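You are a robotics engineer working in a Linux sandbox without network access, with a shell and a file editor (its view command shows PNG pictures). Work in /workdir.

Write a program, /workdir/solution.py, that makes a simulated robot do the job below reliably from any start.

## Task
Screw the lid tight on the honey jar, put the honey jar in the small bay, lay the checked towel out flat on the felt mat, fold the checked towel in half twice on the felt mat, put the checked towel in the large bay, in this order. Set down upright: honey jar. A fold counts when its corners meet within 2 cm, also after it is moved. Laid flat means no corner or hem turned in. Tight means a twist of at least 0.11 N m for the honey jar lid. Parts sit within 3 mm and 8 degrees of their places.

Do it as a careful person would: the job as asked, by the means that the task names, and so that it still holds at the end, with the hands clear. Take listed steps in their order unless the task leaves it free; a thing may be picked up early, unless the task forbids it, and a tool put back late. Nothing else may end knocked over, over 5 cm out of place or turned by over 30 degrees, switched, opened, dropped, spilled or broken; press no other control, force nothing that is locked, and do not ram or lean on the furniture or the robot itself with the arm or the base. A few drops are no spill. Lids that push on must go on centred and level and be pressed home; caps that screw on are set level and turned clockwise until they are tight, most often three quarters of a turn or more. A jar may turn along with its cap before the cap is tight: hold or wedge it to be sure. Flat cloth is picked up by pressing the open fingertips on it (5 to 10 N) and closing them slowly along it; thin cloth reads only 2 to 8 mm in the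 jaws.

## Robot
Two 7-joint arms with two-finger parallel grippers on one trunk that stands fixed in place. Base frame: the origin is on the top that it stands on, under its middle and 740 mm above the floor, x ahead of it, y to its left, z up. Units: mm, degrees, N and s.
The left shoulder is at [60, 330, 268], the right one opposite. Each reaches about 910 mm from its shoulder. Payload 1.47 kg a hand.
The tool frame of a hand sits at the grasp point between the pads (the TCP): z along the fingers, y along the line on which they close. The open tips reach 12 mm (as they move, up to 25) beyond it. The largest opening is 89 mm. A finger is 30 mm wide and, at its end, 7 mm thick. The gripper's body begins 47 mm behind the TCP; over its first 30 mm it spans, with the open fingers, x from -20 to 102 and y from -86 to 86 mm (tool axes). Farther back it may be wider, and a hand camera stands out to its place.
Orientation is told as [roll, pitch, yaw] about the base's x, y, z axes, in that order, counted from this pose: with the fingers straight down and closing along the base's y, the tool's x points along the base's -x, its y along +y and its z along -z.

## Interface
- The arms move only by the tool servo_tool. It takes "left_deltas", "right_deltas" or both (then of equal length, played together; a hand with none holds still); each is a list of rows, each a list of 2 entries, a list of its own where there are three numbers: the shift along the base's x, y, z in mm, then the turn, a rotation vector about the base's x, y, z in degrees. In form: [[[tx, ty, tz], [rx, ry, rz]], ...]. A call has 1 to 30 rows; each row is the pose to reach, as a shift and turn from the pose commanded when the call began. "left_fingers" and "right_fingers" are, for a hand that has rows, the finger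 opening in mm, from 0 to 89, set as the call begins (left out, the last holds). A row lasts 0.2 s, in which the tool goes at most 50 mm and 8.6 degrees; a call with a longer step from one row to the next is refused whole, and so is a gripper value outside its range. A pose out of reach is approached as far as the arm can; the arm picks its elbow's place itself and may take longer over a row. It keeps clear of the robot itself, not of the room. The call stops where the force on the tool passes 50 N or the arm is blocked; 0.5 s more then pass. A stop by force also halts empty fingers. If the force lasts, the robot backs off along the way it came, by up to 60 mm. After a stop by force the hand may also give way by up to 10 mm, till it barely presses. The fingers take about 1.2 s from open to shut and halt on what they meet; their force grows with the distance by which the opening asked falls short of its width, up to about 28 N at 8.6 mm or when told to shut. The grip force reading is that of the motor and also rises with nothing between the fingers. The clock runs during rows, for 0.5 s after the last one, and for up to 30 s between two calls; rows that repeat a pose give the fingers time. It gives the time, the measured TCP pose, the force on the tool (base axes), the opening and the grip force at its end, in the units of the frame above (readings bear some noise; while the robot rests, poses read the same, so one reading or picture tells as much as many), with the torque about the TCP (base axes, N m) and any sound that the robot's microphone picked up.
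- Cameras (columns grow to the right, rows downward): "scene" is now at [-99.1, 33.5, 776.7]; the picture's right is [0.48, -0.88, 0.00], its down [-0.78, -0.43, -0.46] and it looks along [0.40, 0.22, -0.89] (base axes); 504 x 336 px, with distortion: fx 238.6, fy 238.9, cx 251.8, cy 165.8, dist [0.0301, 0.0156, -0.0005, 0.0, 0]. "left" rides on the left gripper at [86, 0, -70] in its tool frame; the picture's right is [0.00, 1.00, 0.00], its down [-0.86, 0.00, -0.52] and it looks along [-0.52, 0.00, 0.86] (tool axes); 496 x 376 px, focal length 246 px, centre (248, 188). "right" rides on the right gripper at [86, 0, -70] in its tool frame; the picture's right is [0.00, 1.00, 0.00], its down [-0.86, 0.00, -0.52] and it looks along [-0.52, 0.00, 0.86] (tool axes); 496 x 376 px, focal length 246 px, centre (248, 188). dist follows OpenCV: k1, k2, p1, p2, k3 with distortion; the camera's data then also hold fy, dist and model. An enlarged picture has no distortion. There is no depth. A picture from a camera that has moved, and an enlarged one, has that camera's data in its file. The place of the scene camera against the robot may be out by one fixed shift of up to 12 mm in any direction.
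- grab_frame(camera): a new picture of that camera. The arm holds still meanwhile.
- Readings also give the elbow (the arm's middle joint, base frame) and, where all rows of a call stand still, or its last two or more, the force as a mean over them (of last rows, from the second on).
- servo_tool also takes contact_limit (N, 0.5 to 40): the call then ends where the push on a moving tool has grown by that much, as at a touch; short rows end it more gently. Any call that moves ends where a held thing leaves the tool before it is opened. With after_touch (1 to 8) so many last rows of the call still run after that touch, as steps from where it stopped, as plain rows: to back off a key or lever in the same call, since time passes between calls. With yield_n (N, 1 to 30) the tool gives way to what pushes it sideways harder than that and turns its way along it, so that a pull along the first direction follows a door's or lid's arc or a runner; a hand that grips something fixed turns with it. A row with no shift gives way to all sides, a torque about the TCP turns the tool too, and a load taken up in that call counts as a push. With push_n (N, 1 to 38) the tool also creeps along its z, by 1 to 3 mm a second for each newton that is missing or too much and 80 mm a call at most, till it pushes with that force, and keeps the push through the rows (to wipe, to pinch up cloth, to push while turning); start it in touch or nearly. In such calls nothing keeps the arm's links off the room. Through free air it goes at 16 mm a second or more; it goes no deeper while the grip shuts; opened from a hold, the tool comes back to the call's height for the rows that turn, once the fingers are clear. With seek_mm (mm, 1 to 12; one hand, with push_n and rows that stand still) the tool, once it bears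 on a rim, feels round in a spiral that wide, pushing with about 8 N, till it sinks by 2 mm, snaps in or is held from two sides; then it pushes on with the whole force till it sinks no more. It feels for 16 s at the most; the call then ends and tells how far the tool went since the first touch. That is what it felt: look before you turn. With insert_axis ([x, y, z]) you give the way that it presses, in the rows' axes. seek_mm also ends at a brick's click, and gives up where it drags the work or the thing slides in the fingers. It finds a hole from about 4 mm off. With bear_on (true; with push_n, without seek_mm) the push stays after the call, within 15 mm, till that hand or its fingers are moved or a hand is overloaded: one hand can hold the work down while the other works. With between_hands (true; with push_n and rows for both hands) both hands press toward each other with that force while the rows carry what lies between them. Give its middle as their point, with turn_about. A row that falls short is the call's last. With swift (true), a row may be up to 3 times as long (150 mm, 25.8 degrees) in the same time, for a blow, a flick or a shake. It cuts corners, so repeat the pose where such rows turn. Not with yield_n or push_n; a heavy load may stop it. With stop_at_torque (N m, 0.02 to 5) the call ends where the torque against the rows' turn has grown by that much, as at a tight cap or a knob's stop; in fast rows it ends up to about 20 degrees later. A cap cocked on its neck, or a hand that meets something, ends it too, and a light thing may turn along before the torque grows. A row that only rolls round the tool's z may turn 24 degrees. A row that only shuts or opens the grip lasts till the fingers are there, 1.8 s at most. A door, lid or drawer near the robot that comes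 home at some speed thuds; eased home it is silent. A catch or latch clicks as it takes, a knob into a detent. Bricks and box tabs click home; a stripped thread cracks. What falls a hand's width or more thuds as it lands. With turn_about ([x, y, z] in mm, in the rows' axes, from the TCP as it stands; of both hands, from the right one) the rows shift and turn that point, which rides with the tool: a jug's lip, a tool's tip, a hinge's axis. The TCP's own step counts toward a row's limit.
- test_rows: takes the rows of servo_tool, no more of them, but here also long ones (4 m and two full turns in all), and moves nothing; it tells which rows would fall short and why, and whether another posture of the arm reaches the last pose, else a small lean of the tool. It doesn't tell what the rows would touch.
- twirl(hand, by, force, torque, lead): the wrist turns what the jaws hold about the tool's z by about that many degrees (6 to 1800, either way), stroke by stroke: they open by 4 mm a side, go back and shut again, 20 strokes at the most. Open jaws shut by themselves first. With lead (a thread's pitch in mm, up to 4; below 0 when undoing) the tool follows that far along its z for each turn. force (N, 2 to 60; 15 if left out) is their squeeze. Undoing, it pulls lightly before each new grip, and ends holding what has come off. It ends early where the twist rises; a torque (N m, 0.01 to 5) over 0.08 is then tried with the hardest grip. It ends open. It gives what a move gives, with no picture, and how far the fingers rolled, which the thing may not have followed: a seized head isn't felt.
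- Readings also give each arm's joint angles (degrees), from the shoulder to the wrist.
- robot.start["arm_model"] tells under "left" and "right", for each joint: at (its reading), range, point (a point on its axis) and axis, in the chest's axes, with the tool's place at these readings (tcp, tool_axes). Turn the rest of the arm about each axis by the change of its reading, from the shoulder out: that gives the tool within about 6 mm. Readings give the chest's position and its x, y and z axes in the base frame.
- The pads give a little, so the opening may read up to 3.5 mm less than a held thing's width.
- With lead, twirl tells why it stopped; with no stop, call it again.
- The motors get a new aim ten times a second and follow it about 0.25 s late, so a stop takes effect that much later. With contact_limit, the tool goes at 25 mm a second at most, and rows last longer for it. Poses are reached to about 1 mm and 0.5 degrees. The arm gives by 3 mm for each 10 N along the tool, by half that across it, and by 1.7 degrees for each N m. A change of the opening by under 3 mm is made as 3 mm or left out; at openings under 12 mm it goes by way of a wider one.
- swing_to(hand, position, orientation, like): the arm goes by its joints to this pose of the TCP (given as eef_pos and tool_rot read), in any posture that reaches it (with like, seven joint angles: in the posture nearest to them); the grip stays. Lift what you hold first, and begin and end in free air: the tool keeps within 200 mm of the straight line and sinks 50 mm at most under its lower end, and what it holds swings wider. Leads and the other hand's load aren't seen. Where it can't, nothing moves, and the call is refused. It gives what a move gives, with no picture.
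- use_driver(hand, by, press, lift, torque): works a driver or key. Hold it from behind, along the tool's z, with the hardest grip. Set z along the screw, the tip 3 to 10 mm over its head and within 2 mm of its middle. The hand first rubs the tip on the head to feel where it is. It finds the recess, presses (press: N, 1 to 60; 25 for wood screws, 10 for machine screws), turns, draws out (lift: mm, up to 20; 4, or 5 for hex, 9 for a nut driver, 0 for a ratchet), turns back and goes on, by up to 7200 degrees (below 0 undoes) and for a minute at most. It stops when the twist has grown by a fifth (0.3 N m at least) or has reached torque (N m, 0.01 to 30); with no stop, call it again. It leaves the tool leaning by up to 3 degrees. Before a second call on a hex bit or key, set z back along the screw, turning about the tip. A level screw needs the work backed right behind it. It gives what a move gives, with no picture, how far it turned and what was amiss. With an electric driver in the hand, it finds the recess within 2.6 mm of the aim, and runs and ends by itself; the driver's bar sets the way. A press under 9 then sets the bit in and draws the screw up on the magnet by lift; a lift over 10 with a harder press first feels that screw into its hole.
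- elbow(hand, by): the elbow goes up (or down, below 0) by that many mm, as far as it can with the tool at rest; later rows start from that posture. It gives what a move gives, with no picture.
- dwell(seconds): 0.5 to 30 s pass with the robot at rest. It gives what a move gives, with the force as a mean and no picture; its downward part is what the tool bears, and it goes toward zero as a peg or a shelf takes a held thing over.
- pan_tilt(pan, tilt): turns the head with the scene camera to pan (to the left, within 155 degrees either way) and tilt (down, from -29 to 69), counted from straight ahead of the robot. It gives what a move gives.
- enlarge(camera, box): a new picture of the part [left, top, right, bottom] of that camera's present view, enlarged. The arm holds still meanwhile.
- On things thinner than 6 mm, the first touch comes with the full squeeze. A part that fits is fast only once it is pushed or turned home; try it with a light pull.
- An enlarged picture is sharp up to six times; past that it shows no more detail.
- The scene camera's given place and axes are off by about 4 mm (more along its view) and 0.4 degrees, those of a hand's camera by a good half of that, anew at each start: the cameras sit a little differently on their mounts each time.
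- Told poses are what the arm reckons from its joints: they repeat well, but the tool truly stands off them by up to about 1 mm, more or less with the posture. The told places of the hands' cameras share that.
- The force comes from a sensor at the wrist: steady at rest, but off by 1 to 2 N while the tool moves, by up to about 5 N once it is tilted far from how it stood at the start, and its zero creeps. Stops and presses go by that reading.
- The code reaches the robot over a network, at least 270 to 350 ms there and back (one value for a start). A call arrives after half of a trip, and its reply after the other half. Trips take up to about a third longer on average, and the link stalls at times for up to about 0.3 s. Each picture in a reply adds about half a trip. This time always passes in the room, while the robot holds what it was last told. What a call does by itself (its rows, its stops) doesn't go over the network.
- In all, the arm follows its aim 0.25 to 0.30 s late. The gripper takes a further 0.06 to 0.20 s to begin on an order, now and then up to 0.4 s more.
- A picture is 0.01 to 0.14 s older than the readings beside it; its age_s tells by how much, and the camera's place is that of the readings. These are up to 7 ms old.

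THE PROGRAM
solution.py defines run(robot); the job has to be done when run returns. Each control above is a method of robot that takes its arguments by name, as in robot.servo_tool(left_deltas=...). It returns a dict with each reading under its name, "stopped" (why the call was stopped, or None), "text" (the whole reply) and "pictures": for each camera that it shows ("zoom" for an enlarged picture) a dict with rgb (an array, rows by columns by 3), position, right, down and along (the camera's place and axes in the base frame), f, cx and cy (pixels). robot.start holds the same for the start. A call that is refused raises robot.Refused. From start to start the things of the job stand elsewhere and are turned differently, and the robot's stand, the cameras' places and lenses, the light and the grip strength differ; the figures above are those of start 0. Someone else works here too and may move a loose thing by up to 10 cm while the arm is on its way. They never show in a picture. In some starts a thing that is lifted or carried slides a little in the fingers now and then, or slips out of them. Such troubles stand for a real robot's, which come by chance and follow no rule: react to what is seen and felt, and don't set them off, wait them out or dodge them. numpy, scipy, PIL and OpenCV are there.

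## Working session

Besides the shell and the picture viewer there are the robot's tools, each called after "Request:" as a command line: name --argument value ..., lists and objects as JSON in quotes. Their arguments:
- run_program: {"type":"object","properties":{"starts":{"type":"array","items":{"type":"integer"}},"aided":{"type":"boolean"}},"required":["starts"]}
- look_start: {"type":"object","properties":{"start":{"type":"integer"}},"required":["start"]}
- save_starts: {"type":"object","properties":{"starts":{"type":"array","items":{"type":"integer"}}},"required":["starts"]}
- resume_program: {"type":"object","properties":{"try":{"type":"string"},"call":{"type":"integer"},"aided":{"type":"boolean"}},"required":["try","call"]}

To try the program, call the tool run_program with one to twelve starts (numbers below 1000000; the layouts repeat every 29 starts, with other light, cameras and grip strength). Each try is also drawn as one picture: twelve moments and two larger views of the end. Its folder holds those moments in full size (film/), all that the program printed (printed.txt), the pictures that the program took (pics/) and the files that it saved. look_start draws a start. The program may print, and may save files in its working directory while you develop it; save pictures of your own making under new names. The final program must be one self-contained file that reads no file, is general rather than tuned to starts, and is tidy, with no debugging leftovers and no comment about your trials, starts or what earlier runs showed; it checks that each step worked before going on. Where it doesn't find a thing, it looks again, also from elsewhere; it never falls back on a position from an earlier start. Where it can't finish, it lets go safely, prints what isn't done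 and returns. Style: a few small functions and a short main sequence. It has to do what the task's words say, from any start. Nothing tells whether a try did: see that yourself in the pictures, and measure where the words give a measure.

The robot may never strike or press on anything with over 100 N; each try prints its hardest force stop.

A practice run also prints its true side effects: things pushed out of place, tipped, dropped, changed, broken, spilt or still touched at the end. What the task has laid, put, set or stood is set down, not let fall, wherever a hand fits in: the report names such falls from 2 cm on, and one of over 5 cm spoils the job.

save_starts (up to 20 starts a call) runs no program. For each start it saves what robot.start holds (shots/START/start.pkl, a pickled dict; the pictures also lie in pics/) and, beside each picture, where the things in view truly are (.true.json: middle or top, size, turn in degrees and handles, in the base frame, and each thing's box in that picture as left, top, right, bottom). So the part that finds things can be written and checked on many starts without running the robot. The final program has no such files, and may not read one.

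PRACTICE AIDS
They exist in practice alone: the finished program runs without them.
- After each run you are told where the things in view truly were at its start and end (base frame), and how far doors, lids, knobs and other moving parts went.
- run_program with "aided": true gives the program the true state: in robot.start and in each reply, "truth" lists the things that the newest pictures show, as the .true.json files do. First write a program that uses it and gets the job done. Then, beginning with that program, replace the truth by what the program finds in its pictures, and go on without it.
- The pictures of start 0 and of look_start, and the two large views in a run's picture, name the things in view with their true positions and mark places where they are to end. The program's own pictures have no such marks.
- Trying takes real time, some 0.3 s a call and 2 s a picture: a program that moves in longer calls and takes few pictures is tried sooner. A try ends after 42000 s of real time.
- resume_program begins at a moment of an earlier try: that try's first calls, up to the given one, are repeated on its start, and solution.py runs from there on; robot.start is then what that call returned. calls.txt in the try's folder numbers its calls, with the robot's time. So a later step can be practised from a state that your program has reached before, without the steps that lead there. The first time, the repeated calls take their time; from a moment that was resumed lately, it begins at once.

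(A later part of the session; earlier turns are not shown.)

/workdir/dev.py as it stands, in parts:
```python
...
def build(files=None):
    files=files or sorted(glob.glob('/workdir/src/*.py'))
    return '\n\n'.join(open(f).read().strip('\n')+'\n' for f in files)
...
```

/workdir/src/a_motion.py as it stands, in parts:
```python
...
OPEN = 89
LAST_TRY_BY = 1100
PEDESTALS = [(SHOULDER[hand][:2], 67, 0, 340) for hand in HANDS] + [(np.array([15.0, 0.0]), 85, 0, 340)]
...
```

View /workdir/tmp/m.png

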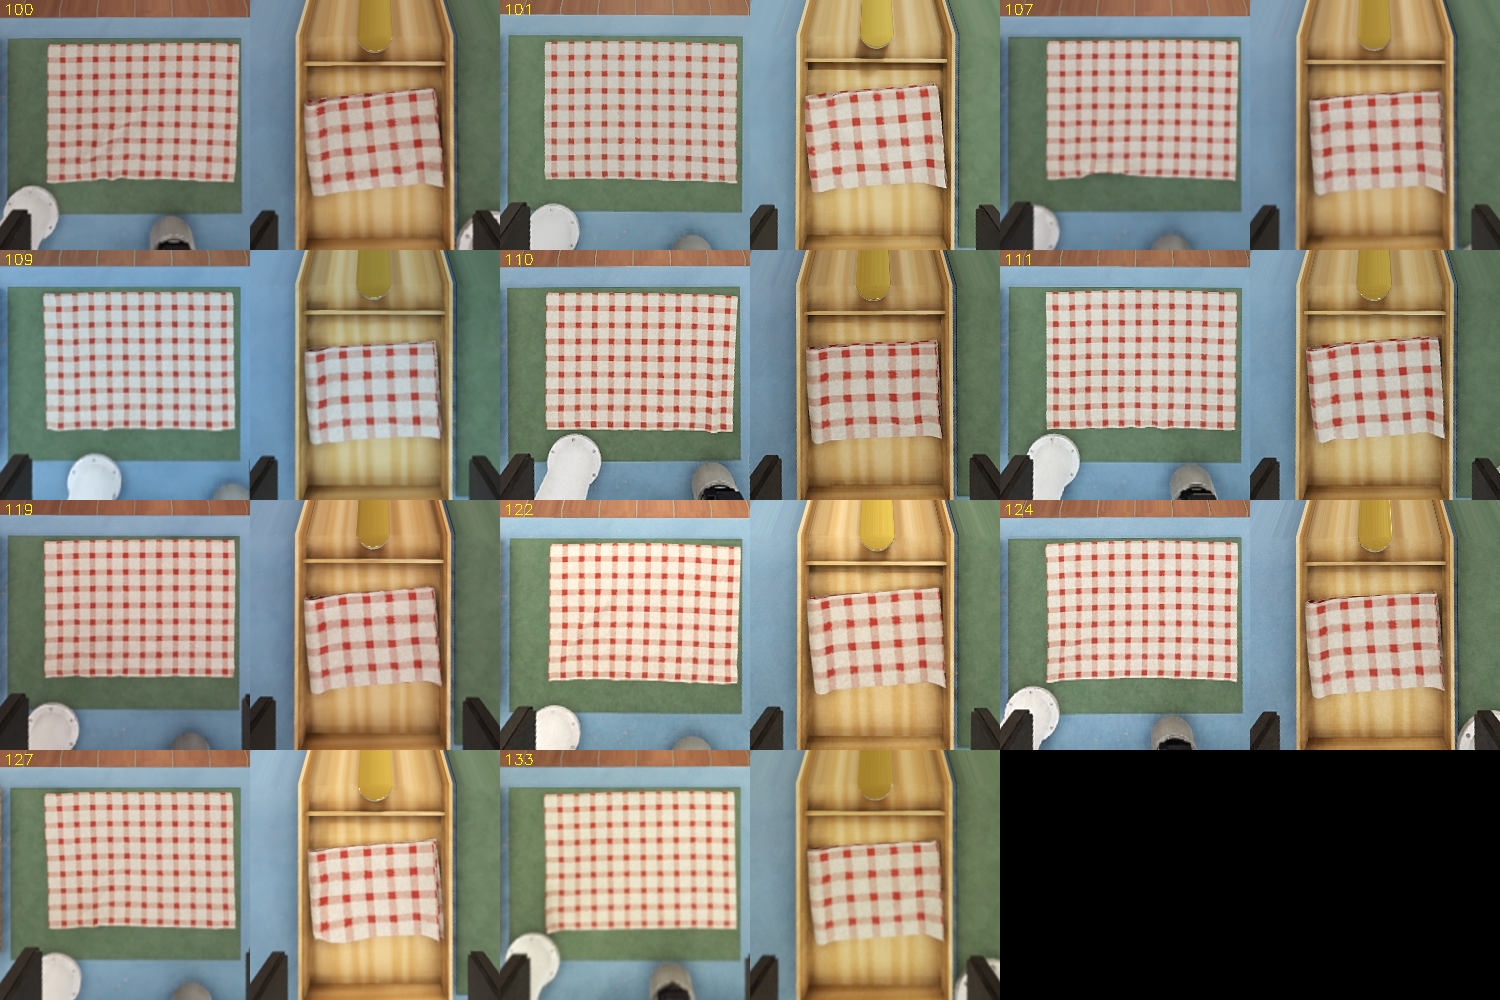

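```bash
cd /workdir && sed -i 's/^LAST_TRY_BY = 1100$/LAST_TRY_BY = 2400/' src/a_motion.py && python3 -c "import dev;open('solution.py','w').write(dev.build())" && diff runs/081_start100/solution.py solution.py; python3 -c "import solution;print('imports,',callable(solution.run))"; MAT=265,110 python3 tmp/fake.py | tail -1; grep -nE "open\(|import " solution.py
```

```text
17c17
< LAST_TRY_BY = 1100
---
> LAST_TRY_BY = 2400
imports, True
414.00000000000045 210
2:from contextlib import suppress
4:import cv2
5:import numpy as np
6:from scipy.spatial.transform import Rotation
```

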